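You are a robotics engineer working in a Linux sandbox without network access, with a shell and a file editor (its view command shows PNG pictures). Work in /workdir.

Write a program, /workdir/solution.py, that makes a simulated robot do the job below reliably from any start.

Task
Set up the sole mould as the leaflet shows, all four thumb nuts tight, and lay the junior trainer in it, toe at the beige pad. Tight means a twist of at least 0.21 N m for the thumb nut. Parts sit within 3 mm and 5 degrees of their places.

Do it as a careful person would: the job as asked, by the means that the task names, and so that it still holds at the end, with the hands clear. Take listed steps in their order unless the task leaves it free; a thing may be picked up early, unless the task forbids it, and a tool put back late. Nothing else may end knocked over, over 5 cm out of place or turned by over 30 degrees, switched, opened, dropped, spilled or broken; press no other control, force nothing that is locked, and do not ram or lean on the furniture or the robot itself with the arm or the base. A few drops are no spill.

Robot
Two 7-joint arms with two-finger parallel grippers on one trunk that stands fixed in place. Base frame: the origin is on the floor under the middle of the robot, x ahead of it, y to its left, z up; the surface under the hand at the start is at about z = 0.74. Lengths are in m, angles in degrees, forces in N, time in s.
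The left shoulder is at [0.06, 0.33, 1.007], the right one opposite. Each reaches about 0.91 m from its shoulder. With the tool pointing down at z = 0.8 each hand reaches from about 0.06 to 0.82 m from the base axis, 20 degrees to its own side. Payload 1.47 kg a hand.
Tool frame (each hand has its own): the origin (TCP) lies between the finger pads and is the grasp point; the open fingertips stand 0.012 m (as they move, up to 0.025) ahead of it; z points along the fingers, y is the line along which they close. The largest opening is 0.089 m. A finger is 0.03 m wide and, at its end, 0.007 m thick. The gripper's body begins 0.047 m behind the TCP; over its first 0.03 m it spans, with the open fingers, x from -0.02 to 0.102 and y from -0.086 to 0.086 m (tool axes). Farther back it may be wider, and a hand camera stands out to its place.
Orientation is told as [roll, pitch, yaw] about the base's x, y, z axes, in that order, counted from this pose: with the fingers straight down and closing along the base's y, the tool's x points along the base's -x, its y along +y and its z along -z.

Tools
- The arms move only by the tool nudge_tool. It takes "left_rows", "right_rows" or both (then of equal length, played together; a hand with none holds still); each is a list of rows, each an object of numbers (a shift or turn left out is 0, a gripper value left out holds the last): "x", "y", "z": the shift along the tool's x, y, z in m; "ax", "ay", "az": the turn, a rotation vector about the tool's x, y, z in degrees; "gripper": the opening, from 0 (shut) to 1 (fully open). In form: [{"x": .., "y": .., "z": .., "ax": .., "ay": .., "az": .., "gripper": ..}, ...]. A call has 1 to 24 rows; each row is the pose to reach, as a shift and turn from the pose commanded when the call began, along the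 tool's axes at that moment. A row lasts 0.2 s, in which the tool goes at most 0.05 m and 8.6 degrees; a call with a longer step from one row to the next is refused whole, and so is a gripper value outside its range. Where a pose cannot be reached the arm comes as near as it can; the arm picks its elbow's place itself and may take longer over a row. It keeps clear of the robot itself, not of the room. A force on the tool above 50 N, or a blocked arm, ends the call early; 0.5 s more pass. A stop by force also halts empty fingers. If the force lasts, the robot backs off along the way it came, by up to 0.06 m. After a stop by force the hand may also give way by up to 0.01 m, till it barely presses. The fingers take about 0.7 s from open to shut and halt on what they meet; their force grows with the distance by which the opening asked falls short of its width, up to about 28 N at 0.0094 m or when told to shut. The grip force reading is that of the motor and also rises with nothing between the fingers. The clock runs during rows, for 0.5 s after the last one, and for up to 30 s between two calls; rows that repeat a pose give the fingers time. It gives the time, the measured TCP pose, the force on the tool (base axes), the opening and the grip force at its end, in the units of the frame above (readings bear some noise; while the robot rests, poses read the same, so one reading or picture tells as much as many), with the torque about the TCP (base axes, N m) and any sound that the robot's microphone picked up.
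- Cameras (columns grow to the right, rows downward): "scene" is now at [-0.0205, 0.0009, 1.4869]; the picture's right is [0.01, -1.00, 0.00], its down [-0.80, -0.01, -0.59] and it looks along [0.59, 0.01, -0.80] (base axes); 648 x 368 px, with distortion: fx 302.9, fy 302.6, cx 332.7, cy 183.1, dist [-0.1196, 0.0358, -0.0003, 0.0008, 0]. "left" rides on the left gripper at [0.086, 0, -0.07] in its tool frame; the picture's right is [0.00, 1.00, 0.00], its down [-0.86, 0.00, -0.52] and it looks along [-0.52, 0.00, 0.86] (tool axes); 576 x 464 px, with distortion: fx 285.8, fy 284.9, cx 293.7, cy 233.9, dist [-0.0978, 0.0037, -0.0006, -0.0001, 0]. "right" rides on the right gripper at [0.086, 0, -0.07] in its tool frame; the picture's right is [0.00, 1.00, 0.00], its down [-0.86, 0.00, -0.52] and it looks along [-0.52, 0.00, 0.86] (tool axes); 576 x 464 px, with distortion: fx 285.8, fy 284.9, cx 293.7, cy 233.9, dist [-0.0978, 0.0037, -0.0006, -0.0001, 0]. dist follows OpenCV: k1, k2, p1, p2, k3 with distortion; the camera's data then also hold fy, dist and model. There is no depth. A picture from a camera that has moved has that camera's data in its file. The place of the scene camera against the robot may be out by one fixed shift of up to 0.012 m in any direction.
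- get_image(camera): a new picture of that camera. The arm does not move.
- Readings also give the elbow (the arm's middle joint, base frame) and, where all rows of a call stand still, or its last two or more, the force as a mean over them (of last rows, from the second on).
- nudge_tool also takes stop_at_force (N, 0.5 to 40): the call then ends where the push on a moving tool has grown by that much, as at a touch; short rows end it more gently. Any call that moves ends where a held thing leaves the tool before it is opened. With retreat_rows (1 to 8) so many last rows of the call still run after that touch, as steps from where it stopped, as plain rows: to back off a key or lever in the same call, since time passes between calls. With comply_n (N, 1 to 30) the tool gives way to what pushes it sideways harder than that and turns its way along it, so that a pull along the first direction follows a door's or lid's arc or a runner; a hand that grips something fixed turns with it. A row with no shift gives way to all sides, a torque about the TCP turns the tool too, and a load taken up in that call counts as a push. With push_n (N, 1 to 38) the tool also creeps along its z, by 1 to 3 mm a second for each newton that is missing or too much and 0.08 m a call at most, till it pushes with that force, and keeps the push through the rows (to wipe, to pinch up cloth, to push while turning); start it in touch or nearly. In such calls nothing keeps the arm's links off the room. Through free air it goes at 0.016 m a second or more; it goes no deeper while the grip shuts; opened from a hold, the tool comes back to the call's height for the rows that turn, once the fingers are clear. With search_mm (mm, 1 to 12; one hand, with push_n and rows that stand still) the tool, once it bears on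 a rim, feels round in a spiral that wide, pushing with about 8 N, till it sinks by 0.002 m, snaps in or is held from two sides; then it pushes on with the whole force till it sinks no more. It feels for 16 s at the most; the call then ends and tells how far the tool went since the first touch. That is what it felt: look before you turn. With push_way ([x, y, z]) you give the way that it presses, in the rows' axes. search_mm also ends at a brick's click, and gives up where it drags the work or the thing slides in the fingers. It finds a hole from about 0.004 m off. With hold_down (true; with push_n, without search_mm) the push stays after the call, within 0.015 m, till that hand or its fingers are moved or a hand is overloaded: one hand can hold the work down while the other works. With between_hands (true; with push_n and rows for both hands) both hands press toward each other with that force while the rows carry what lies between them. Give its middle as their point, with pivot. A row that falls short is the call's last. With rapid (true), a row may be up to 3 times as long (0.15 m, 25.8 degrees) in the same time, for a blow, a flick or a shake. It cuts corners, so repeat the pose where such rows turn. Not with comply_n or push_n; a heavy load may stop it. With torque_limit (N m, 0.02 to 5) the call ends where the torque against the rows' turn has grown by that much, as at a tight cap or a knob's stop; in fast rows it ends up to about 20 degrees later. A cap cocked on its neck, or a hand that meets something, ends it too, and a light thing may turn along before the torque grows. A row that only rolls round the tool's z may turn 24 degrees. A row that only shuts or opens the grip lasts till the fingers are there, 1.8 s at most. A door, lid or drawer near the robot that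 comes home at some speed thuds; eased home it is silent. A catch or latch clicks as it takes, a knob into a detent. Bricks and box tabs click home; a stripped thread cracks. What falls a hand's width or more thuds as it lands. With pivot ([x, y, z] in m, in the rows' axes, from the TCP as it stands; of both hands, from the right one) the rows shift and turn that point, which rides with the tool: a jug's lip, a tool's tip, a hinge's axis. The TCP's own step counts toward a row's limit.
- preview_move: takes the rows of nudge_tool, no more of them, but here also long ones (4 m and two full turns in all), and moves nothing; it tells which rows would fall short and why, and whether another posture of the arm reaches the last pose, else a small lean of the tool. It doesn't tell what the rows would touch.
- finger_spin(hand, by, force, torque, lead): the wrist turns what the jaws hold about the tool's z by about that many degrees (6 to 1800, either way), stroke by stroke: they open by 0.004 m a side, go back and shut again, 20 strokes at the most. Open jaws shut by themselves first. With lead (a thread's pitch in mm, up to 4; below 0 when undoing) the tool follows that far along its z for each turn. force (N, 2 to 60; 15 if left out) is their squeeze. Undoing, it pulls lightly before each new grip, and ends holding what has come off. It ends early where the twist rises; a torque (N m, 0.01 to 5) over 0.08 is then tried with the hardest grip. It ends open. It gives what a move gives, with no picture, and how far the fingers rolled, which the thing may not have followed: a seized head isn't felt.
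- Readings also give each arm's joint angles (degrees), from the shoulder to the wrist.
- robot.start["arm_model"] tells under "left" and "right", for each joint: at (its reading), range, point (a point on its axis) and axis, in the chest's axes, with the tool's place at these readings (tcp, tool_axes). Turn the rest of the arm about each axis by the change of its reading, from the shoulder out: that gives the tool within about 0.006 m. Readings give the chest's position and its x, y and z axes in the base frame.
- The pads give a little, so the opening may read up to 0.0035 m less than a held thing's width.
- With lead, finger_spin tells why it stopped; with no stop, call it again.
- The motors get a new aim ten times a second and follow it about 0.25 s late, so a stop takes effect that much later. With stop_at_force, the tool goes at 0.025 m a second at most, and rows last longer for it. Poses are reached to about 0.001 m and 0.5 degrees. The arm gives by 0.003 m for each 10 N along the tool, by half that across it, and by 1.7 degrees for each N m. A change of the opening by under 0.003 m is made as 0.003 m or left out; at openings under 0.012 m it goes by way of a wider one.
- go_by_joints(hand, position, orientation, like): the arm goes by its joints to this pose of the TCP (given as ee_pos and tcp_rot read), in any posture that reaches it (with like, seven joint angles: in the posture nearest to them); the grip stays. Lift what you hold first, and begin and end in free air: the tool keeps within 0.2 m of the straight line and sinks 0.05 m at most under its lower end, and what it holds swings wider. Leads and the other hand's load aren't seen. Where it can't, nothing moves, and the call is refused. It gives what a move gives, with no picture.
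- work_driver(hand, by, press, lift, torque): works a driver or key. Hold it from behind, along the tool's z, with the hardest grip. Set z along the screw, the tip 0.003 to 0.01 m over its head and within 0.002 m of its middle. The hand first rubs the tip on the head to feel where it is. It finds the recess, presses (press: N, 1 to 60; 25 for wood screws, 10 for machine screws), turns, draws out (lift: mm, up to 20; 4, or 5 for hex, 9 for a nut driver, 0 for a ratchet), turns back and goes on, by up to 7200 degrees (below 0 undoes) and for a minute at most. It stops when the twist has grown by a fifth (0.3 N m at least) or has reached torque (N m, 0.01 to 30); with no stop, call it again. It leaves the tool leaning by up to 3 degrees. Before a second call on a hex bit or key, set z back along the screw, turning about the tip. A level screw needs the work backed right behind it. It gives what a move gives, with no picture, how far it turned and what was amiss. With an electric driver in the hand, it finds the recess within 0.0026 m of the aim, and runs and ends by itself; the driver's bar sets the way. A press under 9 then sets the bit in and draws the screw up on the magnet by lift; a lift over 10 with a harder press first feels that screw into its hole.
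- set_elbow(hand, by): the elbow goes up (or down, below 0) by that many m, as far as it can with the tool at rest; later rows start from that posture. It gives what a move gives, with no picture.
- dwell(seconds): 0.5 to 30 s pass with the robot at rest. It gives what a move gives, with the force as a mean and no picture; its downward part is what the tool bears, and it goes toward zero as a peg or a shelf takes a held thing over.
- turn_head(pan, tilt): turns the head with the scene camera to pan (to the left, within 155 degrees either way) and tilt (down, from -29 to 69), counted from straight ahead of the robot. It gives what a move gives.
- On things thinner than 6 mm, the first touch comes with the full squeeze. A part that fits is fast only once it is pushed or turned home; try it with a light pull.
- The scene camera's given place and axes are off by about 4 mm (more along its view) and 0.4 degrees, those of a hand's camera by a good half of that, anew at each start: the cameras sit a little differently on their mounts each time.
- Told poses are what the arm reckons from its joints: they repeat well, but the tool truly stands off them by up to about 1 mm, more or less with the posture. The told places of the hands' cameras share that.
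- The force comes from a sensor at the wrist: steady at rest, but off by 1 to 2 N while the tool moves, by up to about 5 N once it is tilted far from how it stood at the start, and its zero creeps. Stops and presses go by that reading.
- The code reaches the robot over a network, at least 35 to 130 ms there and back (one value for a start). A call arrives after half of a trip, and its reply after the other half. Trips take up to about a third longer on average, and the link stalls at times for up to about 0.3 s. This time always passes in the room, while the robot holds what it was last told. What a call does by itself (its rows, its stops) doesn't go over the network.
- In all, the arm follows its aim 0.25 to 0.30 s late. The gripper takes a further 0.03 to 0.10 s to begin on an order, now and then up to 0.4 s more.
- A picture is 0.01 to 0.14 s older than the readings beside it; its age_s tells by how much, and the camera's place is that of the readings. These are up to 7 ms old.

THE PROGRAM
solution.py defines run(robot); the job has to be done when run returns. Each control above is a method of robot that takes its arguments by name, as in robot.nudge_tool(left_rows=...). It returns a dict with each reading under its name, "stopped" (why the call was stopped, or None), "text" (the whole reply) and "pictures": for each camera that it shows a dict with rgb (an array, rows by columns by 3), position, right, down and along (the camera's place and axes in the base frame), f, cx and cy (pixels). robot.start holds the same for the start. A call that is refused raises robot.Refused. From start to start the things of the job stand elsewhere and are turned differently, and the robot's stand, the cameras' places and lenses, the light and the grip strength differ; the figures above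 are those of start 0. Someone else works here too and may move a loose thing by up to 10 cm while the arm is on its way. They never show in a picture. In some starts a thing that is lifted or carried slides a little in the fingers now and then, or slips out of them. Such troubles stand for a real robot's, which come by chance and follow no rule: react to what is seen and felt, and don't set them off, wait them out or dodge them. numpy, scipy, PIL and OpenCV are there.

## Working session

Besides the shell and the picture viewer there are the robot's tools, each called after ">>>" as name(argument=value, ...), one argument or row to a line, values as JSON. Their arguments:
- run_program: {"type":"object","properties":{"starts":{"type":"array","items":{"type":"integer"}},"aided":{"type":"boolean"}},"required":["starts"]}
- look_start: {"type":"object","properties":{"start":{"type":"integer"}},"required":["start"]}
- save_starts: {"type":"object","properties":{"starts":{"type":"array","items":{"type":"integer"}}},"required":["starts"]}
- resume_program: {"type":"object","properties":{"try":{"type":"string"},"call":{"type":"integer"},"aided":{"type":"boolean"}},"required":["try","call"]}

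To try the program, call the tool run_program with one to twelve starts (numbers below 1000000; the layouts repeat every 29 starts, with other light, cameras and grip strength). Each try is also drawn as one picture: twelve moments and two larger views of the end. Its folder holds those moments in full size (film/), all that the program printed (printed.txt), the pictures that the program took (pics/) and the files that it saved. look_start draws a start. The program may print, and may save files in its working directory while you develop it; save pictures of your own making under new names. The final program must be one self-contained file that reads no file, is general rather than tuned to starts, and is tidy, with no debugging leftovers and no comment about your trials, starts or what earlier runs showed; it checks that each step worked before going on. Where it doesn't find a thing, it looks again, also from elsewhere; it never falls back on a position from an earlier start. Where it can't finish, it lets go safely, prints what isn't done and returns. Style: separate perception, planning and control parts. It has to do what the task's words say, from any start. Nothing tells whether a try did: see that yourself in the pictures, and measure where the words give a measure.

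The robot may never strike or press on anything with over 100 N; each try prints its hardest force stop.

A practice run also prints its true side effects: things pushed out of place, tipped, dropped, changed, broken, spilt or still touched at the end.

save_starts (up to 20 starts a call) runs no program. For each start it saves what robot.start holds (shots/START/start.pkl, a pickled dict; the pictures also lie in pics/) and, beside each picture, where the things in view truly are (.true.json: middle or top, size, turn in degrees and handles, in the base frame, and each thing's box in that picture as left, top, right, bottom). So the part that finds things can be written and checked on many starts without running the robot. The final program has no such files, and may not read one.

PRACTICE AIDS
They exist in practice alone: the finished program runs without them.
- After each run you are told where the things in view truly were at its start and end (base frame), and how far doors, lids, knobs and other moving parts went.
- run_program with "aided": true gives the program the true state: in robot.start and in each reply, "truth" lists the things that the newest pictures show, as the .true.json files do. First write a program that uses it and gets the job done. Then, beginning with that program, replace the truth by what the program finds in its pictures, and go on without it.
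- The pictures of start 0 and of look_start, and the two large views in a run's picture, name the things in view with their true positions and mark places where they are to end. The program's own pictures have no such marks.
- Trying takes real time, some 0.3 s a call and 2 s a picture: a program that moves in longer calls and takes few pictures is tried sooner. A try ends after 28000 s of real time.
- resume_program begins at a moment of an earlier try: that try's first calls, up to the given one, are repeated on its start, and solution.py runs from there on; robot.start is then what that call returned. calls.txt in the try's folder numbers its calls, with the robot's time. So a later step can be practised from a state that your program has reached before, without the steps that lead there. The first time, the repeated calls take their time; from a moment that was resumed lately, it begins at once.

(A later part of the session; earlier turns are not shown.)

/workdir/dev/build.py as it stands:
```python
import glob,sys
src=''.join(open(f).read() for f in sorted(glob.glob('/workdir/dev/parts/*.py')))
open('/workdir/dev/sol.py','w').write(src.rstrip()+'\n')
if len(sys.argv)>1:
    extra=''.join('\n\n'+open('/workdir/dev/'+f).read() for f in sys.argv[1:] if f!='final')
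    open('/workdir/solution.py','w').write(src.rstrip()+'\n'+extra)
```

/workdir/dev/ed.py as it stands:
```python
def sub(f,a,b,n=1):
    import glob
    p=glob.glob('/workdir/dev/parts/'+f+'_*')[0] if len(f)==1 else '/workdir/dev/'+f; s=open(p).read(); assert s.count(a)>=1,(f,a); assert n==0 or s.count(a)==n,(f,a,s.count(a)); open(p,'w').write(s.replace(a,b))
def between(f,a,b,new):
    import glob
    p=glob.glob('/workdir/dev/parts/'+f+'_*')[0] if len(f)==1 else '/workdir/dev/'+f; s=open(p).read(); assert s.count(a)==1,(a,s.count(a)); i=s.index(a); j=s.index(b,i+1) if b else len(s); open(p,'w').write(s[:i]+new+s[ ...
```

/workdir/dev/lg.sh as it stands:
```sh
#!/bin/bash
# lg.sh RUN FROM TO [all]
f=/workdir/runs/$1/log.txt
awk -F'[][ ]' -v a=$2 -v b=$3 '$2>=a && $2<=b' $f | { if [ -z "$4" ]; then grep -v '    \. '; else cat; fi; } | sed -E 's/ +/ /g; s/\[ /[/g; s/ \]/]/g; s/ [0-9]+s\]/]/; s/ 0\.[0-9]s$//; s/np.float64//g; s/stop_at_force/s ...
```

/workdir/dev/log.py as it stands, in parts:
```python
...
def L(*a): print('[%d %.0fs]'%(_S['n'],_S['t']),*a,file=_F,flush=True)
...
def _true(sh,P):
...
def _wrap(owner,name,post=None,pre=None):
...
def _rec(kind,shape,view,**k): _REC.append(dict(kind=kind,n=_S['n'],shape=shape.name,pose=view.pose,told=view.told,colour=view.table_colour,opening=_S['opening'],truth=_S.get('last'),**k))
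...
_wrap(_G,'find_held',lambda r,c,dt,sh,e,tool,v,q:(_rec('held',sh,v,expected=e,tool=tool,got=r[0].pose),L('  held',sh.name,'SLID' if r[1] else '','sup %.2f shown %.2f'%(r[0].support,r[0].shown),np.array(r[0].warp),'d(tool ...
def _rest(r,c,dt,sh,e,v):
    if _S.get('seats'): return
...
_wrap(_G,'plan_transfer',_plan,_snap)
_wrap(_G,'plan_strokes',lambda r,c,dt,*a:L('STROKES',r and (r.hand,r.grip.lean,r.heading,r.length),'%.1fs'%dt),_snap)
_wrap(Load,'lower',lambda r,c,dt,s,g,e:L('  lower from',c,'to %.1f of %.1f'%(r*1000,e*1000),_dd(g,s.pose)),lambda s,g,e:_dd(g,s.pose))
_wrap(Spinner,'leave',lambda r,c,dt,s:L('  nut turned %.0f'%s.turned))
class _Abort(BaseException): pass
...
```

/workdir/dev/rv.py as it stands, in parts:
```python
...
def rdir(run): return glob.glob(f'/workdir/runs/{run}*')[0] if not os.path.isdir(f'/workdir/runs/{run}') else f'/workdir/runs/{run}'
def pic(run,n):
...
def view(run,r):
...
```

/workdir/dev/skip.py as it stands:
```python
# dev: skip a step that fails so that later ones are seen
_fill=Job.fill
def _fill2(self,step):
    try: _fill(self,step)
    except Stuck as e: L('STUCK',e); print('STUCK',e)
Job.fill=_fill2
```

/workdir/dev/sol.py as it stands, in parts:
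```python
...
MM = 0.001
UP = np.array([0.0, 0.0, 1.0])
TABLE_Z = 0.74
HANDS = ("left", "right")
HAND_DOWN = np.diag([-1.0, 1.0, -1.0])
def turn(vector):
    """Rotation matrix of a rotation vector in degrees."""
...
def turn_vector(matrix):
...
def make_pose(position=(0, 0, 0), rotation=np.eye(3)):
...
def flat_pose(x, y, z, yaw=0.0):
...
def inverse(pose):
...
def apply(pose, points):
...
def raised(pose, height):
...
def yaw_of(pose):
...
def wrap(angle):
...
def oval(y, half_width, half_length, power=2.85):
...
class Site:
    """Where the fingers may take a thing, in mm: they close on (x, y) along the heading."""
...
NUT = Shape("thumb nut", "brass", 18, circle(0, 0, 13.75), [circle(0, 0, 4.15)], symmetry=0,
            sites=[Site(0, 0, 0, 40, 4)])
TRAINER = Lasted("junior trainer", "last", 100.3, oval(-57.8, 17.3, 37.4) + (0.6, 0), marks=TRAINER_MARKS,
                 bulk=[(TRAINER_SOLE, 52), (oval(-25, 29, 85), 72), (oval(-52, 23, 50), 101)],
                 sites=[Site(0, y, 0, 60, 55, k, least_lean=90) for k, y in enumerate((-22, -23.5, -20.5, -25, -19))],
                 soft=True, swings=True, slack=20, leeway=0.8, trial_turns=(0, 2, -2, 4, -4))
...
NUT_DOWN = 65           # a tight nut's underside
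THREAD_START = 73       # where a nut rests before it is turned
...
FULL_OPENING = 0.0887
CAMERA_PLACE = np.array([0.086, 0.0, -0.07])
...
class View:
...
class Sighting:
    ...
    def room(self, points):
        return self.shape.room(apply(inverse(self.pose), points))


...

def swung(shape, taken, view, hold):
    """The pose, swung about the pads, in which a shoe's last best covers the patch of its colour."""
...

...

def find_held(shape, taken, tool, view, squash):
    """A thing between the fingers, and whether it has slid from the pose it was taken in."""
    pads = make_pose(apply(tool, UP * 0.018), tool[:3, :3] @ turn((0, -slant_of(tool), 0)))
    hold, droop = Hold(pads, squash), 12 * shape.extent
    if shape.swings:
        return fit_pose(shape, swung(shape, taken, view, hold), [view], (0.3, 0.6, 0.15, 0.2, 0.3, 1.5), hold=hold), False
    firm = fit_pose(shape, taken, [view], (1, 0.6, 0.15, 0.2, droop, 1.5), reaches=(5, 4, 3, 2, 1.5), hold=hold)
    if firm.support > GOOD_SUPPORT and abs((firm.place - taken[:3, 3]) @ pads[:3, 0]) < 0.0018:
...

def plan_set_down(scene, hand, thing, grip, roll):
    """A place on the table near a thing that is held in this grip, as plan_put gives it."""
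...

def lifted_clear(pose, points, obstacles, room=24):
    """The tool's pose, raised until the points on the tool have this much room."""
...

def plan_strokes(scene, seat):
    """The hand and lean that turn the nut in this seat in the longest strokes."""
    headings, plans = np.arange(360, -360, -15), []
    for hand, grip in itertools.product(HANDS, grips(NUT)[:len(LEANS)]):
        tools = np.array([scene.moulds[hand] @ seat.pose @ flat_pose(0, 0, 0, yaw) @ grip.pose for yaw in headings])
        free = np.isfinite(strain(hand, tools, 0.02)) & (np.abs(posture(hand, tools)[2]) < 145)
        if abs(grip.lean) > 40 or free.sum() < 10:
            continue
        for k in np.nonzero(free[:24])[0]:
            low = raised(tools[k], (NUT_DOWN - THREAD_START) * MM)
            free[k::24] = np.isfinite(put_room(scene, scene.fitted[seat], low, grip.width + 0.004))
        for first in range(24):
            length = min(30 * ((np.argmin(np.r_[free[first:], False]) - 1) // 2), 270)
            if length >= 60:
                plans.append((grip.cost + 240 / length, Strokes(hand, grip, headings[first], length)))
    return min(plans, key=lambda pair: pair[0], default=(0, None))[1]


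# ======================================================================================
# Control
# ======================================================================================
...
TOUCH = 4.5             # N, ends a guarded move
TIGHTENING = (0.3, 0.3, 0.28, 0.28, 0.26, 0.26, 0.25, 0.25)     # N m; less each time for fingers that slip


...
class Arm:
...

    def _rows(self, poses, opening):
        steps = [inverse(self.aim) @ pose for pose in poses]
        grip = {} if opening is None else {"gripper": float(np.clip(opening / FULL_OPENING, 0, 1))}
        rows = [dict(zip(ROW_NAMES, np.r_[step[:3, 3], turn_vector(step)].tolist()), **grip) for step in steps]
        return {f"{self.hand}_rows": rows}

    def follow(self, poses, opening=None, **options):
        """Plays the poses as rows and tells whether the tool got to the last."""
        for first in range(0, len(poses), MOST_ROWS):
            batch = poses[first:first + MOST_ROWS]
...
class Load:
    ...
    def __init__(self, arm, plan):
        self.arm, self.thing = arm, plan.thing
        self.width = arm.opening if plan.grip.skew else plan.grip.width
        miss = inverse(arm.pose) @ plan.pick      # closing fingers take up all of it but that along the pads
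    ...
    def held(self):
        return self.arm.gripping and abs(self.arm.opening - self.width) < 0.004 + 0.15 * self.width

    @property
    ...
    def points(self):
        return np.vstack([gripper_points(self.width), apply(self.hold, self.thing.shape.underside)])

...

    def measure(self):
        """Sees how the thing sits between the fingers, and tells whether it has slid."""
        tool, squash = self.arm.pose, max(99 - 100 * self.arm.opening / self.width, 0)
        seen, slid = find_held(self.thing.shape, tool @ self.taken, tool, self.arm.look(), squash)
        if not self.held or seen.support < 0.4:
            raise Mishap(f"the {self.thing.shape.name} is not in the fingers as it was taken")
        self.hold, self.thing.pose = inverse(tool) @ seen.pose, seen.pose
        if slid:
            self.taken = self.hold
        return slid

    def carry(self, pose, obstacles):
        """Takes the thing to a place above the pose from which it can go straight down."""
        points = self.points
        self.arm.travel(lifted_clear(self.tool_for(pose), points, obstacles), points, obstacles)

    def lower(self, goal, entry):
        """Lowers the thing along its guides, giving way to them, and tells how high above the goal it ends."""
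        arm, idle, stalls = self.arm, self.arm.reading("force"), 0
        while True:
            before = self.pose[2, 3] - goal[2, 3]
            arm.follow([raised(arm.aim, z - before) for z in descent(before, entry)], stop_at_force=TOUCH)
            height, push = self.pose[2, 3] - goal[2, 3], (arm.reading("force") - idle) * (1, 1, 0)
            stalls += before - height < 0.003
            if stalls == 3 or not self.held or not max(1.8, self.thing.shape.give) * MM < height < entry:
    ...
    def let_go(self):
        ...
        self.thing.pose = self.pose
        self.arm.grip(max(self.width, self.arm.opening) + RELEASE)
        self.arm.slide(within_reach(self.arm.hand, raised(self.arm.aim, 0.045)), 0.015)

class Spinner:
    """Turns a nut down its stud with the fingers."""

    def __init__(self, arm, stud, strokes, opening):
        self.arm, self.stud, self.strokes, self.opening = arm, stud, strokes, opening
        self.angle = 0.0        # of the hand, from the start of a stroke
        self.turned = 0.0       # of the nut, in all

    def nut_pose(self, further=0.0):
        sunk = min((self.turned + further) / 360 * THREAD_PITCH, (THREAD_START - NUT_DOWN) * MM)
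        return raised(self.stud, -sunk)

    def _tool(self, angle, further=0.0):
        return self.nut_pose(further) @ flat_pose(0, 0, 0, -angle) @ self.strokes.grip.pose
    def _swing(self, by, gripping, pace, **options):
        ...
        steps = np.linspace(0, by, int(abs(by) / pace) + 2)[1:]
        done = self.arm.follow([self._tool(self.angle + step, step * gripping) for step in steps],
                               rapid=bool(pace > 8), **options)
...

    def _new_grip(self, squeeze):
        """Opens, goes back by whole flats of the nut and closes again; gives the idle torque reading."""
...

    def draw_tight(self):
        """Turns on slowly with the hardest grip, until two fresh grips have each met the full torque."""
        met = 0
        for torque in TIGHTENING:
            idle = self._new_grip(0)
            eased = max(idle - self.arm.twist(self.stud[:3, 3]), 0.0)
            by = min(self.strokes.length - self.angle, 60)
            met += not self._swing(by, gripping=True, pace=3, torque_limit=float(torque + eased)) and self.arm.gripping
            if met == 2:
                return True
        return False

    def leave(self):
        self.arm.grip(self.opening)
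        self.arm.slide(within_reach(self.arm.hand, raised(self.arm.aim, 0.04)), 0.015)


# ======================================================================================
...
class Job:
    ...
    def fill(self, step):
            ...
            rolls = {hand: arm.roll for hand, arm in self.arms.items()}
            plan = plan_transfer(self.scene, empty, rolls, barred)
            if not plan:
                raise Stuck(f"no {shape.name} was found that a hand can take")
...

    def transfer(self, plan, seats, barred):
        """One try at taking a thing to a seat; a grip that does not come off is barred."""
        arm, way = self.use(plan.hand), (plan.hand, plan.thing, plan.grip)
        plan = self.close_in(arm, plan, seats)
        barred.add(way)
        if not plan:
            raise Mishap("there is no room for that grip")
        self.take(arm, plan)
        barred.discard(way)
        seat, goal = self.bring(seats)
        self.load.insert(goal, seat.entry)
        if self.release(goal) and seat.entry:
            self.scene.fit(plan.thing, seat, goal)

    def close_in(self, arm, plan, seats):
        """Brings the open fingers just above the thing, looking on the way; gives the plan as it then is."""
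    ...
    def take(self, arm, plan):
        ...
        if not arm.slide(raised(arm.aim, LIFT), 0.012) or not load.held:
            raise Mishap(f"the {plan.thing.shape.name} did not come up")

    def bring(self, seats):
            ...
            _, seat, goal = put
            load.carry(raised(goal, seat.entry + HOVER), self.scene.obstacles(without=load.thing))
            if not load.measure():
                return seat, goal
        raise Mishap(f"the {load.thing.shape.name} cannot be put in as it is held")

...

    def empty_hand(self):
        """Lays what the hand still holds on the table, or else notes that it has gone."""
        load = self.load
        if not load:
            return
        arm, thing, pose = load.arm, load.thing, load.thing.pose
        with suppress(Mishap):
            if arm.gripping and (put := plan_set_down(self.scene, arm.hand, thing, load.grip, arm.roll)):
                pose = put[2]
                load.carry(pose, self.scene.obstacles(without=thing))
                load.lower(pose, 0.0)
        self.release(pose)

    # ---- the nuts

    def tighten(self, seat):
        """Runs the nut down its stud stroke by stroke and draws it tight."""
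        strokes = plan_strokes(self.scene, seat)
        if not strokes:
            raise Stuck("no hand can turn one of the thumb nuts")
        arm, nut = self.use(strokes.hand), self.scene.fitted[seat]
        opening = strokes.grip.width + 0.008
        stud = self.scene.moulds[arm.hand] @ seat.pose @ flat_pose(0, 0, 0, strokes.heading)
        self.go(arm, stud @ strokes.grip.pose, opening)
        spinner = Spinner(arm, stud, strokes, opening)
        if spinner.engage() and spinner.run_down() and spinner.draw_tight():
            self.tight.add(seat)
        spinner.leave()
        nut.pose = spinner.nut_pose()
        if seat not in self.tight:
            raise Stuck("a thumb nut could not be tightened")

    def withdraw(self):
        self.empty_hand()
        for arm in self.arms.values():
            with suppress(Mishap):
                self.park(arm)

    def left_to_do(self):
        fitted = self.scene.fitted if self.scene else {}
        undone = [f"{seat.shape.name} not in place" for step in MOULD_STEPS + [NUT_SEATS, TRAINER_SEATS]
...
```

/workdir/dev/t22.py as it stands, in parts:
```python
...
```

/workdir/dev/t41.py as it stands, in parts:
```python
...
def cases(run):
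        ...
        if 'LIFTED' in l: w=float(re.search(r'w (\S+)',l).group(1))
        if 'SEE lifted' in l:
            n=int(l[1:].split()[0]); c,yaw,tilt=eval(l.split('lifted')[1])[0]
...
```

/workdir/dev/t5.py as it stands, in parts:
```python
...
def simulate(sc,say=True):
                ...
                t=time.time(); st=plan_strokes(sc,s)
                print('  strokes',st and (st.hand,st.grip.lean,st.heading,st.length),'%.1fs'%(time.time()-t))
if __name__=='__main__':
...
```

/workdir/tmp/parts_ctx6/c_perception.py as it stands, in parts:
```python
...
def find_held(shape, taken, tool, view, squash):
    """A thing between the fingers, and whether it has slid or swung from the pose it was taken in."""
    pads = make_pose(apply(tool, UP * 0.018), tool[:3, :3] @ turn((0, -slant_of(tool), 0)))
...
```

```bash
cd /workdir; for r in 020_start20 020_start6; do echo $r; grep -E "PROBE|LIFTED|SEE lifted" runs/$r/log.txt | sed -E 's/^\[([0-9]+) [0-9]+s\]/\1/; s/ +/ /g; s/SEE lifted//; s/ T \[.*//' | paste - - - - | cut -c1-230; done
```

```text
020_start20
13 PROBE -22 55 0 ok True w 37.5 tip z 56.8 [ -0.58 -21.85] short -0.5 F [0.48 0.15 2.7 ] [ 0. -1. -0.01]	15  [([0.6, -0.47, 0.828], 162.0, 0)]	18 LIFTED w 36.8 F [-0.06 0.19 -5.8 ]	19  [([0.599, -0.471, 0.829], 162.0, 1)]
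27 PROBE -22 45 0 ok True w 41.2 tip z 47.4 [ -0.36 -21.88] short -0.4 F [1.99 0.33 4.7 ] [ 0. -1. -0.]	29  [([0.601, -0.471, 0.827], 163.0, 0)]	32 LIFTED w 40.0 F [ 0. 0. -4.9]	33  [([0.601, -0.471, 0.827], 163.0, 1)]
41 PROBE -22 35 0 ok True w 44.4 tip z 36.8 [ 0.25 -21.67] short -0.6 F [2.91 0.05 5. ] [-0. -1. -0.]	43  [([0.603, -0.472, 0.828], 163.0, 1)]	46 LIFTED w 43.7 F [-0.32 0.01 -5.4 ]	47  [([0.603, -0.472, 0.827], 164.0, 0)]
55 PROBE -23.5 55 0 ok True w 37.5 tip z 57.5 [ -0.42 -23.21] short -0.6 F [1.61 0.56 4.8 ] [ 0. -1. -0.]	57  [([0.606, -0.473, 0.828], 165.0, 1)]	60 LIFTED w 34.5 F [ 0.11 0.34 -4.5 ]	61  [([0.607, -0.468, 0.812], 166.0, 19)]
69 PROBE -20.5 55 0 ok True w 38.0 tip z 56.9 [ -0.28 -20.57] short -0.8 F [ 0.88 -0.59 4.6 ] [ 0. -1. -0.]	71  [([0.605, -0.474, 0.828], 165.0, 0)]	74 LIFTED w 36.8 F [ 0.2 -0.36 -5.6 ]	75  [([0.605, -0.475, 0.828], 165.0, 10)]
83 PROBE -22 50 0 ok True w 39.6 tip z 52.5 [ -0.33 -21.93] short -0.4 F [0.98 0.57 5.6 ] [ 0. -1. -0.]	85  [([0.606, -0.474, 0.827], 166.0, 0)]	88 LIFTED w 38.0 F [-0.52 -0.76 -4.5 ]	89  [([0.608, -0.471, 0.813], 166.0, 20)]
97 PROBE -22 55 30 ok True w 37.3 tip z 61.7 [ 0.22 -21.68] short 0.3 F [3.03 1.43 5.5 ] [-0. -0.87 0.5 ]	99  [([0.61, -0.469, 0.82], 167.0, 22)]	102 LIFTED w 36.1 F [-0.3 0.33 -5.6 ]	103  [([0.61, -0.47, 0.819], 167.0, 23)]
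111 PROBE -22 40 30 ok True w 41.2 tip z 46.6 [ 0.01 -21.67] short -0.0 F [2.85 1.01 6.2 ] [-0. -0.87 0.5 ]	113  [([0.612, -0.473, 0.82], 171.0, 15)]	116 LIFTED w 39.6 F [ 0.12 -0.08 -5.4 ]	117  [([0.613, -0.473, 0.82], 171.0, 16)
126 PROBE -22 25 30 ok True w 46.5 tip z 32.0 [ -0.13 -22.19] short 0.0 F [2.26 2.38 7.8 ] [-0. -0.87 0.5 ]	128  [([0.613, -0.476, 0.818], 173.0, 16)]	131 LIFTED w 43.9 F [ 0.23 -0.17 -5.7 ]	132  [([0.614, -0.476, 0.817], 174.0, 1
141 PROBE -22 15 40 ok False w 53.1 tip z 31.4 [ -0.41 -16.23] short 6.6 F [5.59 1.39 9.5 ] [ 0.01 -0.76 0.64]	143  [([0.619, -0.473, 0.816], 176.0, 15)]	146 LIFTED w 44.4 F [-0.22 0.18 -5.8 ]	147  [([0.618, -0.473, 0.816], 176.0,
156 PROBE -22 6 45 ok False w 47.1 tip z 31.4 [ -0.22 -14.05] short 18.3 F [3.51 1.35 7.2 ] [ 0. -0.71 0.7 ]	158  [([0.618, -0.473, 0.816], 176.0, 22)]	161 LIFTED w 44.4 F [-0.23 0.39 -6.1 ]	162  [([0.618, -0.473, 0.816], 176.0, 2
020_start6
13 PROBE -22 55 0 ok True w 36.7 tip z 57.4 [ -0.13 -21.8 ] short -0.1 F [2.96 1.15 6. ] [ 0. -1. -0.]	15  [([0.499, -0.47, 0.829], 146.0, 1)]	18 LIFTED w 36.4 F [ 0.39 0.14 -5.6 ]	19  [([0.499, -0.471, 0.829], 146.0, 4)]
27 PROBE -22 45 0 ok True w 40.5 tip z 47.9 [ -0.41 -22.11] short -0.0 F [2.52 0.73 9. ] [ 0. -1. -0.]	29  [([0.501, -0.472, 0.828], 147.0, 0)]	32 LIFTED w 39.6 F [-0.17 0.25 -5.7 ]	33  [([0.5, -0.472, 0.827], 147.0, 1)]
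41 PROBE -22 35 0 ok True w 43.2 tip z 37.5 [ 0.07 -22.13] short -0.0 F [2.34 0.8 5.6 ] [ 0. -1. 0.]	43  [([0.502, -0.472, 0.828], 148.0, 0)]	46 LIFTED w 41.7 F [ 0.03 0.14 -5.5 ]	47  [([0.501, -0.473, 0.814], 148.0, 19)]
55 PROBE -23.5 55 0 ok True w 36.7 tip z 58.4 [ -0.6 -23.96] short 0.5 F [3.18 0.57 8. ] [ 0. -1. 0.]	57  [([0.503, -0.474, 0.827], 149.0, 0)]	60 LIFTED w 36.4 F [-0.25 -0.16 -5.6 ]	61  [([0.503, -0.474, 0.826], 149.0, 2)]
69 PROBE -20.5 55 0 ok True w 37.2 tip z 57.7 [ -0.11 -20.01] short -0.1 F [2.93 0.36 8.4 ] [-0. -1. -0.]	71  [([0.504, -0.473, 0.828], 149.0, 1)]	74 LIFTED w 36.7 F [ 0.46 -0.19 -5.7 ]	75  [([0.503, -0.475, 0.829], 149.0, 11)]
83 PROBE -22 50 0 ok True w 38.8 tip z 53.2 [ -0.5 -21.88] short 0.2 F [2.62 0.29 7.9 ] [ 0.01 -1. -0. ]	85  [([0.506, -0.474, 0.828], 150.0, 0)]	88 LIFTED w 37.2 F [-0.15 0.26 -4.9 ]	89  [([0.506, -0.472, 0.812], 150.0, 20)]
97 PROBE -22 55 30 ok True w 36.4 tip z 61.0 [ -0.07 -21.63] short -0.1 F [0.75 1.85 5.4 ] [-0. -0.87 0.5 ]	99  [([0.509, -0.471, 0.821], 151.0, 19)]	102 LIFTED w 35.5 F [ 0.12 0.19 -5.5 ]	103  [([0.51, -0.47, 0.819], 151.0, 24)]
111 PROBE -22 40 30 ok True w 40.5 tip z 46.9 [ -0.52 -22.02] short 0.1 F [1.26 1.69 4.9 ] [-0. -0.87 0.5 ]	113  [([0.51, -0.474, 0.828], 151.0, 0)]	116 LIFTED w 39.9 F [ 0.14 -0.04 -5.6 ]	117  [([0.511, -0.474, 0.825], 153.0, 7)]
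126 PROBE -22 25 30 ok True w 46.7 tip z 32.4 [ -0.37 -22.19] short -0.2 F [4.1 1.42 9.3 ] [ 0. -0.87 0.5 ]	128  [([0.511, -0.478, 0.819], 155.0, 15)]	131 LIFTED w 43.5 F [ 0. 0. -5.8]	132  [([0.512, -0.478, 0.818], 156.0, 17)]
141 PROBE -22 15 40 ok False w 54.1 tip z 31.5 [ -0.67 -16.94] short 7.3 F [3.39 1.73 9.4 ] [ 0.01 -0.76 0.64]	143  [([0.51, -0.474, 0.815], 156.0, 21)]	146 LIFTED w 44.0 F [-0.04 0.09 -5.5 ]	147  [([0.51, -0.475, 0.815], 156.0, 2
156 PROBE -22 6 45 ok False w 44.9 tip z 31.7 [ -0.38 -15.48] short 19.8 F [1.32 2.52 8.1 ] [ 0. -0.71 0.71]	158  [([0.512, -0.475, 0.818], 157.0, 21)]	161 LIFTED w 44.4 F [ 0.18 0.08 -5.6 ]	162  [([0.513, -0.476, 0.817], 158.0, 2
```

```bash
cd /workdir/dev; cat > t42.py <<'EOF'
from rv import *; import re,time
lens=make_pose(CAMERA_PLACE, turn((0,-CAMERA_PITCH,0))@turn((0,0,90)))
def cases(run):
    s=run.split('start')[1]; st=list(pickle.load(open(rdir('011_start'+s)+'/states.pkl','rb')).values())[0]; mount,col=st['arms']['right']
    for l in open(rdir(run)+'/log.txt'):
        if 'PROBE' in l:
            m=re.search(r'PROBE (\S+) (\S+) (\S+ )?ok \S+ w (\S+) tip z (\S+) \[ *(\S+) +(\S+) *\]',l); y,low,lean,w,tz,rx,ry=[float(x or 0) for x in m.groups()]
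        if 'SEE lifted' in l and lean==0 and low>=45 and low<60:
            n=int(l[1:].split()[0]); c,yaw,tilt=eval(l.split('lifted')[1])[0]
            v=View(pic(run,n),w*MM,mount,col); tool=v.told@inverse(lens)
            gs=[make_pose((1*MM,y*MM,low*MM+fingertip(w*MM)),turn(UP*s)@HAND_DOWN) for s in (-90,90)]
            taken=min((tool@inverse(g) for g in gs),key=lambda p:abs(wrap(yaw_of(p)-yaw)))
            yield n,y,low,w,v,tool,taken,np.array(c),yaw,tilt*(-1 if c[2]<0.82 else 1)
def sw(taken,tool,view,squash,depth,k):
    pads=make_pose(apply(tool,UP*depth),taken[:3,:3]@turn((0,0,90)))
    def pose(a): return pads@make_pose(rotation=turn((0,-a,0)))@inverse(pads)@taken
    def match(a):
        P=pose(a); rim=seen_edges(TRAINER,P,view,(0,squash),inverse(P)@pads)[0][:TRAINER.rim_count,:3]
        cover=cv2.fillPoly(np.zeros_like(view.free),[view.project(apply(P,rim)).round().astype(np.int32)],1)
        return ((view.mask('shaded last')-k)*cover*view.free).sum()
    return np.degrees(np.arcsin(pose(max(sorted(range(-40,41),key=abs),key=match))[2,1]))
for run in ('014_start0','014_start10','020_start20','020_start6'):
    for n,y,low,w,v,tool,taken,c,yaw,tilt in cases(run):
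        print(run,n,y,low,'toecam' if tool[:3,0]@taken[:3,1]>0 else 'heelcam','true %3d'%tilt,np.array([sw(taken,tool,v,*a) for a in ((21,.018,.5),(30,.018,.5),(21,.04,.5),(30,.04,.5),(21,.04,.3),(21,.06,.3))]).round())
EOF
python3 t42.py
```

```text
014_start0 17 -22.0 56.0 toecam true   1 [3. 3. 2. 2. 1. 1.]
014_start0 30 -19.0 56.0 toecam true   4 [18. 10.  5.  4.  4.  3.]
014_start0 43 -25.0 56.0 toecam true   0 [ 2. -0.  1. -0. -0. -0.]
014_start0 56 -16.0 56.0 toecam true  15 [21. 21.  1.  1.  1. -0.]
014_start0 69 -28.0 56.0 toecam true -20 [-29. -29. -18. -19. -19. -14.]
014_start0 82 -31.0 56.0 toecam true -20 [-31. -30. -19. -19. -20. -15.]
014_start10 18 -22.0 48.0 heelcam true   0 [0. 1. 0. 0. 0. 0.]
014_start10 31 -19.0 48.0 heelcam true  12 [26. 24.  7.  8.  8.  5.]
014_start10 44 -25.0 48.0 heelcam true -20 [-15. -14. -12. -12. -12. -10.]
014_start10 57 -16.0 48.0 heelcam true  22 [38. 33. 29. 25. 23. 19.]
014_start10 70 -28.0 48.0 heelcam true -19 [-14. -14. -12. -12. -12. -10.]
014_start10 83 -31.0 48.0 heelcam true -19 [-14. -13. -11. -11. -11. -10.]
020_start20 15 -22.0 55.0 heelcam true   0 [3. 3. 1. 2. 2. 1.]
020_start20 19 -22.0 55.0 heelcam true   1 [4. 4. 2. 3. 2. 2.]
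020_start20 29 -22.0 45.0 heelcam true   0 [2. 2. 1. 1. 1. 1.]
020_start20 33 -22.0 45.0 heelcam true   1 [1. 2. 1. 1. 1. 1.]
020_start20 57 -23.5 55.0 heelcam true   1 [2. 2. 1. 2. 2. 1.]
020_start20 61 -23.5 55.0 heelcam true -19 [-13. -13. -10. -10. -10.  -8.]
020_start20 71 -20.5 55.0 heelcam true   0 [2. 2. 1. 1. 1. 1.]
020_start20 75 -20.5 55.0 heelcam true  10 [21. 19.  7.  7.  7.  5.]
020_start20 85 -22.0 50.0 heelcam true   0 [2. 2. 1. 2. 1. 1.]
020_start20 89 -22.0 50.0 heelcam true -20 [-15. -15. -13. -12. -12. -11.]
020_start6 15 -22.0 55.0 heelcam true   1 [2. 3. 1. 2. 2. 1.]
020_start6 19 -22.0 55.0 heelcam true   4 [15.  9.  4.  5.  5.  3.]
020_start6 29 -22.0 45.0 heelcam true   0 [1. 2. 1. 1. 1. 1.]
020_start6 33 -22.0 45.0 heelcam true   1 [0. 0. 0. 0. 0. 0.]
020_start6 57 -23.5 55.0 heelcam true   0 [2. 2. 1. 1. 1. 1.]
020_start6 61 -23.5 55.0 heelcam true   2 [0. 0. 0. 0. 0. 0.]
020_start6 71 -20.5 55.0 heelcam true   1 [2. 3. 1. 2. 1. 1.]
020_start6 75 -20.5 55.0 heelcam true  11 [24. 22.  7.  7.  7.  5.]
020_start6 85 -22.0 50.0 heelcam true   0 [1. 1. 1. 1. 1. 1.]
020_start6 89 -22.0 50.0 heelcam true -20 [-14. -14. -12. -11. -11. -10.]
```

```bash
cd /workdir/dev; cat > /tmp/e4.py <<'EOF'
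from ed import *
sub('b','''(oval(-52, 23, 50), 101)],
                 sites=[Site(0, y, 0, 60, 55, k, least_lean=90) for k, y in enumerate((-22, -23.5, -20.5, -25, -19))],''',
'''(oval(-52, 23, 50) + (1.5, 0), 101)],
                 sites=[Site(0, y, 0, 60, 55, k / 4, 90) for k, y in enumerate((-21.5, -20.5, -22.5, -19.5, -24))],''')
between('c','def swung(','def find_held','''def find_swing(shape, taken, tool, view, squash):
    """How far a held shoe has swung toe up: the angle at which its last best covers the patch of its colour."""
    pivot = make_pose(apply(tool, UP * 0.04), taken[:3, :3] @ turn(UP * -90))

    def match(angle):
        pose = pivot @ make_pose(rotation=turn((0, angle, 0))) @ inverse(pivot) @ taken
        rim = seen_edges(shape, pose, view, (0, squash), inverse(pose) @ pivot)[0][:shape.rim_count, :3]
        cover = cv2.fillPoly(np.zeros_like(view.free), [view.project(apply(pose, rim)).round().astype(np.int32)], 1)
        return ((view.mask("shaded last") - 0.5) * cover * view.free).sum()

    return max(sorted(range(-40, 41), key=abs), key=match)


''')
sub('c','''    if shape.swings:
        return fit_pose(shape, swung(shape, taken, view, hold), [view], (0.3, 0.6, 0.15, 0.2, 0.3, 1.5), hold=hold), False
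''','')
sub('c','''whether it has slid from the pose''','''whether it has slid or swung from the pose''')
between('e','def plan_set_down','def lifted_clear','''def plan_set_down(scene, plan, held, roll):
    """Where to lay a thing down again, as its pose and the tool's: where it lay, or on a free place near that."""
    shape, lay = plan.thing.shape, plan.pick @ inverse(plan.grip.approach)
    places = ([table_seat(scene, shape, spot, yaw) for yaw in table_yaws(shape)]
              for spot in itertools.islice(free_spots(scene, plan.thing, lay[:3, 3]), 12))
    first = [[table_seat(scene, shape, lay[:3, 3], yaw_of(lay))]] if lay[2, 3] < TABLE_Z + 0.002 else []
    for seats, grip in ((seats, grip) for seats in itertools.chain(first, places) for grip in (held, plan.grip)):
        if put := plan_put(scene, plan.hand, plan.thing, grip, seats, roll):
            return put[2], put[2] @ grip.pose
    return lay, plan.pick


''')
between('e','def plan_strokes',None,'''def plan_strokes(scene, seat):
    """The strokes that run the nut in this seat down soonest, and the most upright ones for tightening it."""
    headings, plans = np.arange(360, -360, -15), []
    for hand, grip in itertools.product(HANDS, grips(NUT)[:len(LEANS)]):
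        tools = np.array([scene.moulds[hand] @ seat.pose @ flat_pose(0, 0, 0, yaw) @ grip.pose for yaw in headings])
        free = np.isfinite(strain(hand, tools, 0.02)) & (np.abs(posture(hand, tools)[2]) < 145)
        if abs(grip.lean) > 40 or free.sum() < 10:
            continue
        for k in np.nonzero(free[:24])[0]:
            low = raised(tools[k], (NUT_DOWN - THREAD_START) * MM)
            free[k::24] = np.isfinite(put_room(scene, scene.fitted[seat], low, grip.width + 0.004))
        for first in range(24):
            length = min(30 * ((np.argmin(np.r_[free[first:], False]) - 1) // 2), 270)
            if length >= 60:
                plans.append(Strokes(hand, grip, headings[first], length))
    plans.sort(key=lambda strokes: strokes.grip.cost + 240 / strokes.length)
    return plans and (plans[0], min(plans, key=lambda strokes: abs(strokes.grip.lean)))


''')
# ---- control
sub('f','''TIGHTENING = (0.3, 0.3, 0.28, 0.28, 0.26, 0.26, 0.25, 0.25)     # N m; less each time for fingers that slip
''','''TIGHTENING = (0.3, 0.3, 0.3, 0.28, 0.26, 0.24, 0.24, 0.22, 0.22, 0.21, 0.21, 0.21)    # N m; less if the fingers slip
''')
between('f','    def _rows(','    def follow(','''    def _rows(self, poses, opening):
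        steps = [inverse(self.aim) @ pose for pose in poses]
        rows = [dict(zip(ROW_NAMES, np.r_[step[:3, 3], turn_vector(step)].tolist())) for step in steps]
        if opening is not None:
            for row, width in zip(rows, np.broadcast_to(opening, len(rows))):
                row["gripper"] = float(np.clip(width / FULL_OPENING, 0, 1))
        return {f"{self.hand}_rows": rows}

''')
sub('f','''        self.arm, self.thing = arm, plan.thing
''','''        self.arm, self.plan, self.thing, self.shape = arm, plan, plan.thing, plan.thing.shape
''')
sub('f','''        return self.arm.gripping and abs(self.arm.opening - self.width) < 0.004 + 0.15 * self.width
''','''        tolerance = 0.004 + (0.3 if self.shape.soft else 0.15) * self.width
        return self.arm.gripping and abs(self.arm.opening - self.width) < tolerance
''')
between('f','    def measure(','    def lower(','''    def measure(self):
        """Sees how the thing sits between the fingers, and tells whether it has slid."""
        tool, squash = self.arm.pose, max(99 - 100 * self.arm.opening / self.width, 0)
        self.thing.pose, view = self.pose, self.arm.look()
        if not self.held:
            raise Mishap(f"the {self.shape.name} has slipped")
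        if self.shape.swings:
            if not -3 < find_swing(self.shape, self.pose, tool, view, squash) < 25:
                raise Mishap(f"the {self.shape.name} hangs askew")
            return False
        seen, slid = find_held(self.shape, tool @ self.taken, tool, view, squash)
        if seen.support < 0.4:
            raise Mishap(f"the {self.shape.name} is not in the fingers as it was taken")
        self.hold, self.thing.pose = inverse(tool) @ seen.pose, seen.pose
        if slid:
            self.taken = self.hold
        return slid

    def carry(self, tool, obstacles):
        """Takes the tool to a place above this pose from which it can go straight down."""
        points = self.points
        self.arm.travel(lifted_clear(tool, points, obstacles), points, obstacles)

''')
sub('f','self.thing.shape','self.shape',0)
sub('f','self.arm.grip(max(self.width, self.arm.opening) + RELEASE)','self.arm.grip(max(self.width, self.arm.opening) + self.shape.slack * MM)')
between('f','class Spinner','    def nut_pose','''class Spinner:
    """Turns a nut down its stud with the fingers."""

    def __init__(self, arm, stud, strokes, turned):
        self.arm, self.strokes, self.opening = arm, strokes, strokes.grip.width + 0.008
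        self.stud = stud @ flat_pose(0, 0, 0, strokes.heading)
        self.angle = 0.0        # of the hand, from the start of a stroke
        self.turned = turned    # of the nut, in all

''')
sub('f','def _tool(','def tool_at(')
sub('f','self._tool(','self.tool_at(',0)
between('f','    def draw_tight','    def leave','''    def draw_tight(self):
        """Turns on slowly with the hardest grip, until two fresh grips have each met the full torque.

        Fingers that slip open while they still turn: at rest on a corner they would twist the nut back.
        """
        met = 0
        for torque in TIGHTENING:
            idle = self._new_grip(0)
            eased = max(idle - self.arm.twist(self.stud[:3, 3]), 0.0)
            slipped = self._swing(62, gripping=True, pace=3, opening=[0] * 16 + [self.opening] * 5,
                                  torque_limit=float(torque + eased))
            met += not slipped and self.arm.gripping
            if met == 2:
                return True
        return False

''')
# ---- job
sub('g','''            plan = plan_transfer(self.scene, empty, rolls, barred)
''','''            plan = plan_transfer(self.scene, empty, rolls, barred) or plan_transfer(self.scene, empty, rolls, ())
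''')
between('g','    def transfer(','    def close_in','''    def transfer(self, plan, seats, barred):
        """One try at taking a thing to a seat; a grip that does not come off is barred."""
        arm, way = self.use(plan.hand), (plan.hand, plan.thing, plan.grip)
        plan = self.close_in(arm, plan, seats)
        barred.add(way)
        if not plan:
            raise Mishap("there is no room for that grip")
        self.take(arm, plan)
        seat, goal = self.bring(seats)
        self.load.insert(goal, seat.entry)
        barred.discard(way)
        if self.release(goal) and seat.entry:
            self.scene.fit(plan.thing, seat, goal)

''')
sub('g','''            raise Mishap(f"the {plan.thing.shape.name} did not come up")
''','''            raise Mishap(f"the {load.shape.name} did not come up")
        if load.shape.swings:
            load.measure()
''')
sub('g','load.carry(raised(goal, seat.entry + HOVER), self','load.carry(load.tool_for(raised(goal, seat.entry + HOVER)), self')
sub('g','load.thing.shape.name','load.shape.name')
between('g','    def empty_hand','    def withdraw','''    def empty_hand(self):
        """Lays what the hand still holds on the table, or else notes that it has gone."""
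        load = self.load
        if not load:
            return
        arm, pose = load.arm, load.pose
        arm.grip(0)
        if arm.gripping:
            pose, tool = plan_set_down(self.scene, load.plan, load.grip, arm.roll)
            with suppress(Mishap):
                load.carry(tool, self.scene.obstacles(without=load.thing))
            if arm.gripping:
                arm.feel(raised(arm.aim, tool[2, 3] - arm.aim[2, 3]), 0.004)
        self.release(pose)

    # ---- the nuts

    def reach_nut(self, seat, strokes, turned):
        """Brings the open fingers down round the nut in this seat."""
        arm = self.use(strokes.hand)
        spinner = Spinner(arm, self.scene.moulds[arm.hand] @ seat.pose, strokes, turned)
        self.go(arm, spinner.tool_at(0), spinner.opening)
        if not spinner.engage():
            spinner.leave()
            raise Stuck("the fingers do not get round a thumb nut")
        return spinner

    def tighten(self, seat):
        """Runs the nut down its stud stroke by stroke and draws it tight."""
        plans = plan_strokes(self.scene, seat)
        if not plans:
            raise Stuck("no hand can turn one of the thumb nuts")
        quick, firm = plans
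        spinner = self.reach_nut(seat, quick, 0.0)
        down = spinner.run_down()
        self.scene.fitted[seat].pose = spinner.nut_pose()
        if down and firm is not quick:
            spinner.leave()
            spinner = self.reach_nut(seat, firm, spinner.turned)
        if down and spinner.draw_tight():
            self.tight.add(seat)
        spinner.leave()
        if seat not in self.tight:
            raise Stuck("a thumb nut could not be tightened")

''')
sub('log.py',"L('STROKES',r and (r.hand,r.grip.lean,r.heading,r.length),","L('STROKES',[(x.hand,x.grip.lean,int(x.heading),int(x.length)) for x in r],")
sub('log.py',"def _rest(","_wrap(_G,'find_swing',lambda r,c,dt,sh,e,tool,v,q:(_rec('held',sh,v,expected=e,tool=tool,got=e),L('  swing',r,'squash %.0f'%q,_true(sh,e))))\ndef _rest(")
sub('t5.py',"print('  strokes',st and (st.hand,st.grip.lean,st.heading,st.length),","print('  strokes',[(x.hand,x.grip.lean,int(x.heading),int(x.length)) for x in st],")
EOF
PYTHONPATH=. python3 /tmp/e4.py; python3 build.py; cat > t43.py <<'EOF'
from t42 import *
EOF
sed -i 's/^for run in (/if __name__=="__main__":\n  for run in (/; s/^    for n,y,low,w,v,tool,taken,c,yaw,tilt in cases(run):$/    for n,y,low,w,v,tool,taken,c,yaw,tilt in cases(run):/' t42.py; cat >> t43.py <<'EOF'
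for run in ('014_start0','020_start20'):
    print([(tilt,find_swing(TRAINER,taken,tool,v,21)) for n,y,low,w,v,tool,taken,c,yaw,tilt in cases(run)])
EOF
python3 t43.py; (timeout 550 python3 t22.py 011_start20 011_start3 011_start13 > ../tmp/s1.txt 2>&1 &  timeout 550 python3 t22.py 011_start8 011_start7 011_start4 > ../tmp/s2.txt 2>&1; wait); cat ../tmp/s1.txt ../tmp/s2.txt
```

```text
[(1, 2), (4, 5), (0, 1), (15, 1), (-20, -18), (-20, -19)]
[(0, 1), (1, 2), (0, 1), (1, 1), (1, 1), (-19, -10), (0, 1), (10, 7), (0, 1), (-20, -13)]
011_start20
  strokes [('left', 24, 45, 120), ('left', 16, 30, 90)] 0.4s
  strokes [('left', 24, 15, 90), ('right', 16, 60, 60)] 0.4s
  strokes [('left', 0, 105, 270), ('left', 0, 105, 270)] 1.6s
  strokes [('left', 0, 90, 270), ('left', 0, 90, 270)] 1.8s
011_start3
  wall block       left  site 0 lean  16 cost 13.5 open +15 pick [749.   7.] roll -37->-51 RELAY [ 512. -128.] 7.6s
  strokes [('left', 0, 120, 270), ('left', 0, 120, 270)] 0.8s
  strokes [('right', 8, 105, 150), ('right', 8, 105, 150)] 0.8s
  strokes [('left', 0, 90, 270), ('left', 0, 90, 270)] 1.7s
  strokes [('left', 0, 90, 270), ('left', 0, 90, 270)] 1.6s
011_start13
  toe clamp plate  left  site 0 lean  32 cost 37.5 open +15 pick [857. 540.] roll 4->-55 RELAY [ 636. -152.] 0.6s
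  toe clamp plate  right site 0 lean   0 cost 5.4 open +15 pick [ 636. -152.] roll 15->-102 RELAY [ 637. -152.] 1.1s
  thumb nut        right site 0 lean  48 cost 6.9 open +15 pick [ 909. -180.] roll 17->52  0.0s
  strokes [('left', 16, 45, 120), ('left', 8, 30, 90)] 0.4s
  strokes [('left', 24, 30, 90), ('left', 16, 360, 60)] 0.5s
  strokes [('left', 0, 105, 270), ('left', 0, 105, 270)] 1.6s
  strokes [('left', 0, 105, 270), ('left', 0, 105, 270)] 1.6s
011_start8
  wall block       left  site 0 lean  16 cost 4.5 open +15 pick [800. 481.] roll 24->25 RELAY [536. -48.] 2.2s
  slotted cover    right site -12 lean -40 cost 20.7 open +22 pick [ 856. -292.] roll 110->15 RELAY [ 562. -184.] 3.0s
  slotted cover    left  site 0 lean  40 cost 21.6 open +10 pick [773.  34.] roll 88->70 RELAY [ 564. -184.] 1.9s
  strokes [('left', 0, 120, 270), ('left', 0, 120, 270)] 0.9s
  strokes [('left', 0, 120, 270), ('left', 0, 120, 270)] 0.8s
  strokes [('left', 0, 105, 270), ('left', 0, 105, 270)] 2.0s
  strokes [('left', 0, 105, 270), ('left', 0, 105, 270)] 1.5s
011_start7
  wall block       left  site 0 lean  24 cost 5.7 open +15 pick [856. 232.] roll 17->48 RELAY [ 544. -248.] 1.7s
  strokes [('right', 0, 165, 270), ('right', 0, 165, 270)] 0.8s
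  strokes [('right', 0, 150, 270), ('right', 0, 150, 270)] 0.8s
  strokes [('left', 0, 90, 270), ('left', 0, 90, 270)] 1.6s
  strokes [('left', 0, 90, 270), ('left', 0, 90, 270)] 1.5s
011_start4
  wall block       left  site 0 lean  40 cost 5.1 open +15 pick [879. 306.] roll 51->154  0.0s
  toe clamp plate  left  site 0 lean  32 cost 4.6 open +15 pick [569. 415.] roll 93->75  0.0s
  strokes [('left', 0, 120, 270), ('left', 0, 120, 270)] 0.8s
  strokes [('right', 0, 165, 270), ('right', 0, 165, 270)] 0.8s
  strokes [('left', 0, 90, 270), ('left', 0, 90, 270)] 1.5s
  strokes [('left', 0, 90, 270), ('left', 0, 90, 270)] 1.5s
```

```bash
cd /workdir/dev; n=$(grep -m1 "nut turned" ../runs/011_start0/log.txt | sed -E 's/^\[([0-9]+).*/\1/'); W=200 ./lg.sh 011_start0 $((n-14)) $n all | sed -E 's/ j \[[^]]*\]//'
```

```text
[411] . l 14 {'rapid': True, 'torque_limit': 0.1} [700.5 96.7 835.2] F [0.5, -3.2, 1.4] T [-0.13, -0.02, 0.05] w 0.0273 15.1 
[412] . l 1 [700.1 98.5 834.4] F [0.1, -0.1, 0.1] T [0.01, 0.0, 0.01] w 0.0357 0.0 
[413] . l 14 {'rapid': True} [700.2 98.2 834.6] F [0.1, 0.2, 0.6] T [-0.02, -0.01, 0.02] w 0.0357 0.1 
[414] . l 1 [700.2 98.4 834.6] F [-0.4, 0.0, 0.5] T [-0.01, 0.01, 0.05] w 0.0273 13.5 
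[415] . l 14 {'rapid': True, 'torque_limit': 0.1} [700.1 98.7 834.6] F [-0.8, 1.1, 0.0] T [0.0, 0.03, 0.09] w 0.0273 13.8 STOP stopped in row 2 (left hand): the torque grew 
[416] . l 1 [700.3 98.4 834.7] F [0.4, 0.0, 0.0] T [0.0, 0.05, 0.02] w 0.0357 0.1 
[417] . l 1 {'rapid': True} [700.2 97.4 834.6] F [0.2, 0.2, -0.1] T [-0.03, 0.03, 0.01] w 0.0357 0.0 
[418] . l 1 [700.6 97.7 834.5] F [1.8, 0.4, 0.2] T [-0.05, -0.01, 0.02] w 0.0273 28.1 
[419] . l 21 {'rapid': False, 'torque_limit': 0.3} [700.2 98.1 834.6] F [0.4, 0.5, 0.4] T [0.0, 0.0, -0.13] w 0.0273 27.6 STOP stopped in row 5 (left hand): the torque grew 
[420] . l 1 [700.1 98. 834.6] F [0.1, 0.1, 0.2] T [-0.01, 0.0, 0.02] w 0.0357 0.1 
[421] . l 1 {'rapid': True} [700.2 98.1 834.7] F [0.0, 0.0, -0.1] T [0.0, -0.01, 0.01] w 0.0357 0.0 
[422] . l 1 [700.2 98.1 834.6] F [0.0, -0.1, 0.1] T [-0.01, -0.01, 0.04] w 0.0273 28.3 
[423] . l 21 {'rapid': False, 'torque_limit': 0.3} [700.5 98.3 834.6] F [0.5, 0.3, 1.2] T [0.08, 0.18, 0.06] w 0.0273 27.6 STOP stopped in row 11 (left hand): the torque grew
[424] . l 1 [700.5 98.3 834.5] F [0.3, -0.2, 0.1] T [0.03, 0.03, 0.02] w 0.0357 0.1 
[425] . l 3 [700. 98.4 874.5] F [0.2, 0.0, 0.0] T [0.0, 0.01, 0.01] w 0.0357 0.1 
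[425] nut turned 2199
[425] STROKES ('left', 8, np.int64(60), np.int64(150))
```

```bash
cd /workdir/dev; cat > /tmp/e5.py <<'EOF'
from ed import *
sub('f','''TIGHTENING = (0.3, 0.3, 0.3, 0.28, 0.26, 0.24, 0.24, 0.22, 0.22, 0.21, 0.21, 0.21)    # N m; less if the fingers slip
''','''FULL_TORQUE = 0.32      # N m, leaves a margin over what counts as tight
PROOF_TORQUES = (0.28, 0.26, 0.24, 0.22, 0.22, 0.21, 0.21, 0.21)     # for fingers that slip before that
''')
between('f','    def _new_grip','    def leave','''    def _new_grip(self, back, squeeze):
        """Opens, goes back by this angle and closes again; gives the torque that the closing has put on."""
        self.arm.grip(self.opening)
        self._swing(-back, gripping=False, pace=20)
        idle = self.arm.twist(self.stud[:3, 3])
        self.arm.grip(squeeze)
        return self.arm.twist(self.stud[:3, 3]) - idle

    def _meets(self, torque):
        """A slow stroke with the hardest grip, which tells whether the nut stood against this torque.

        Fingers that slip open while they still turn: at rest on a corner they would twist the nut back.
        """
        limit = max(torque - self._new_grip(self.angle, 0), 0.1)
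        self._swing(61, gripping=True, pace=3, opening=[0] * 16 + [self.opening] * 5, torque_limit=float(limit))
        return "torque" in (self.arm.readings["stopped"] or "") and self.arm.gripping

    def engage(self):
        return self.arm.feel(self.tool_at(0.0), 0.004)

    def run_down(self):
        """Turns with a light grip, going back by whole flats, until the nut bears on the plate."""
        while self.turned < 3600:
            self._new_grip(30 * ((self.angle + 5) // 30), self.strokes.grip.width - 0.006)
            free = self._swing(self.strokes.length - self.angle, gripping=True, pace=20, torque_limit=0.1)
            if not free and self.turned > 1500:
                return True
        return False

    def draw_tight(self):
        """Turns on until two fresh grips have met the full torque, or else until the nut is proved tight."""
        met = 0
        for _ in range(4):
            met += self._meets(FULL_TORQUE)
            if met == 2:
                return True
        proved = any(self._meets(torque) for torque in PROOF_TORQUES)
        return self._meets(FULL_TORQUE) or proved

''')
sub('log.py',"_wrap(Spinner,'leave'","_wrap(Spinner,'_meets',lambda r,c,dt,s,t:L('  meets',t,r,s.arm.readings['stopped'] and s.arm.readings['stopped'][:20]))\n_wrap(Spinner,'leave'")
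EOF
PYTHONPATH=. python3 /tmp/e5.py; python3 build.py log.py skip.py; grep -m3 -o "STOP stopped in row [0-9]* (left hand): the torque.*" ../runs/011_start0/log.txt; python3 -c "
import ast;ast.parse(open('/workdir/solution.py').read())"; cat > mock.py <<'EOF'
import sol,builtins,symtable,sys
src=open('/workdir/solution.py').read(); t=symtable.symtable(src,'s','exec'); top={s.get_name() for s in t.get_symbols() if s.is_assigned() or s.is_imported() or s.is_namespace()}
def walk(t):
    for s in t.get_symbols():
        if s.is_global() and s.is_referenced() and s.get_name() not in top and not hasattr(builtins,s.get_name()): print('undefined',s.get_name(),t.get_name())
    for c in t.get_children(): walk(c)
walk(t)
EOF
python3 mock.py
```

```text
STOP stopped in row 2 (left hand): the torque grew by the amount asked; the commanded pose is now the measured one 
STOP stopped in row 5 (left hand): the torque grew by the amount asked; the commanded pose is now the measured one 
STOP stopped in row 11 (left hand): the torque grew by the amount asked; the commanded pose is now the measured one 
```

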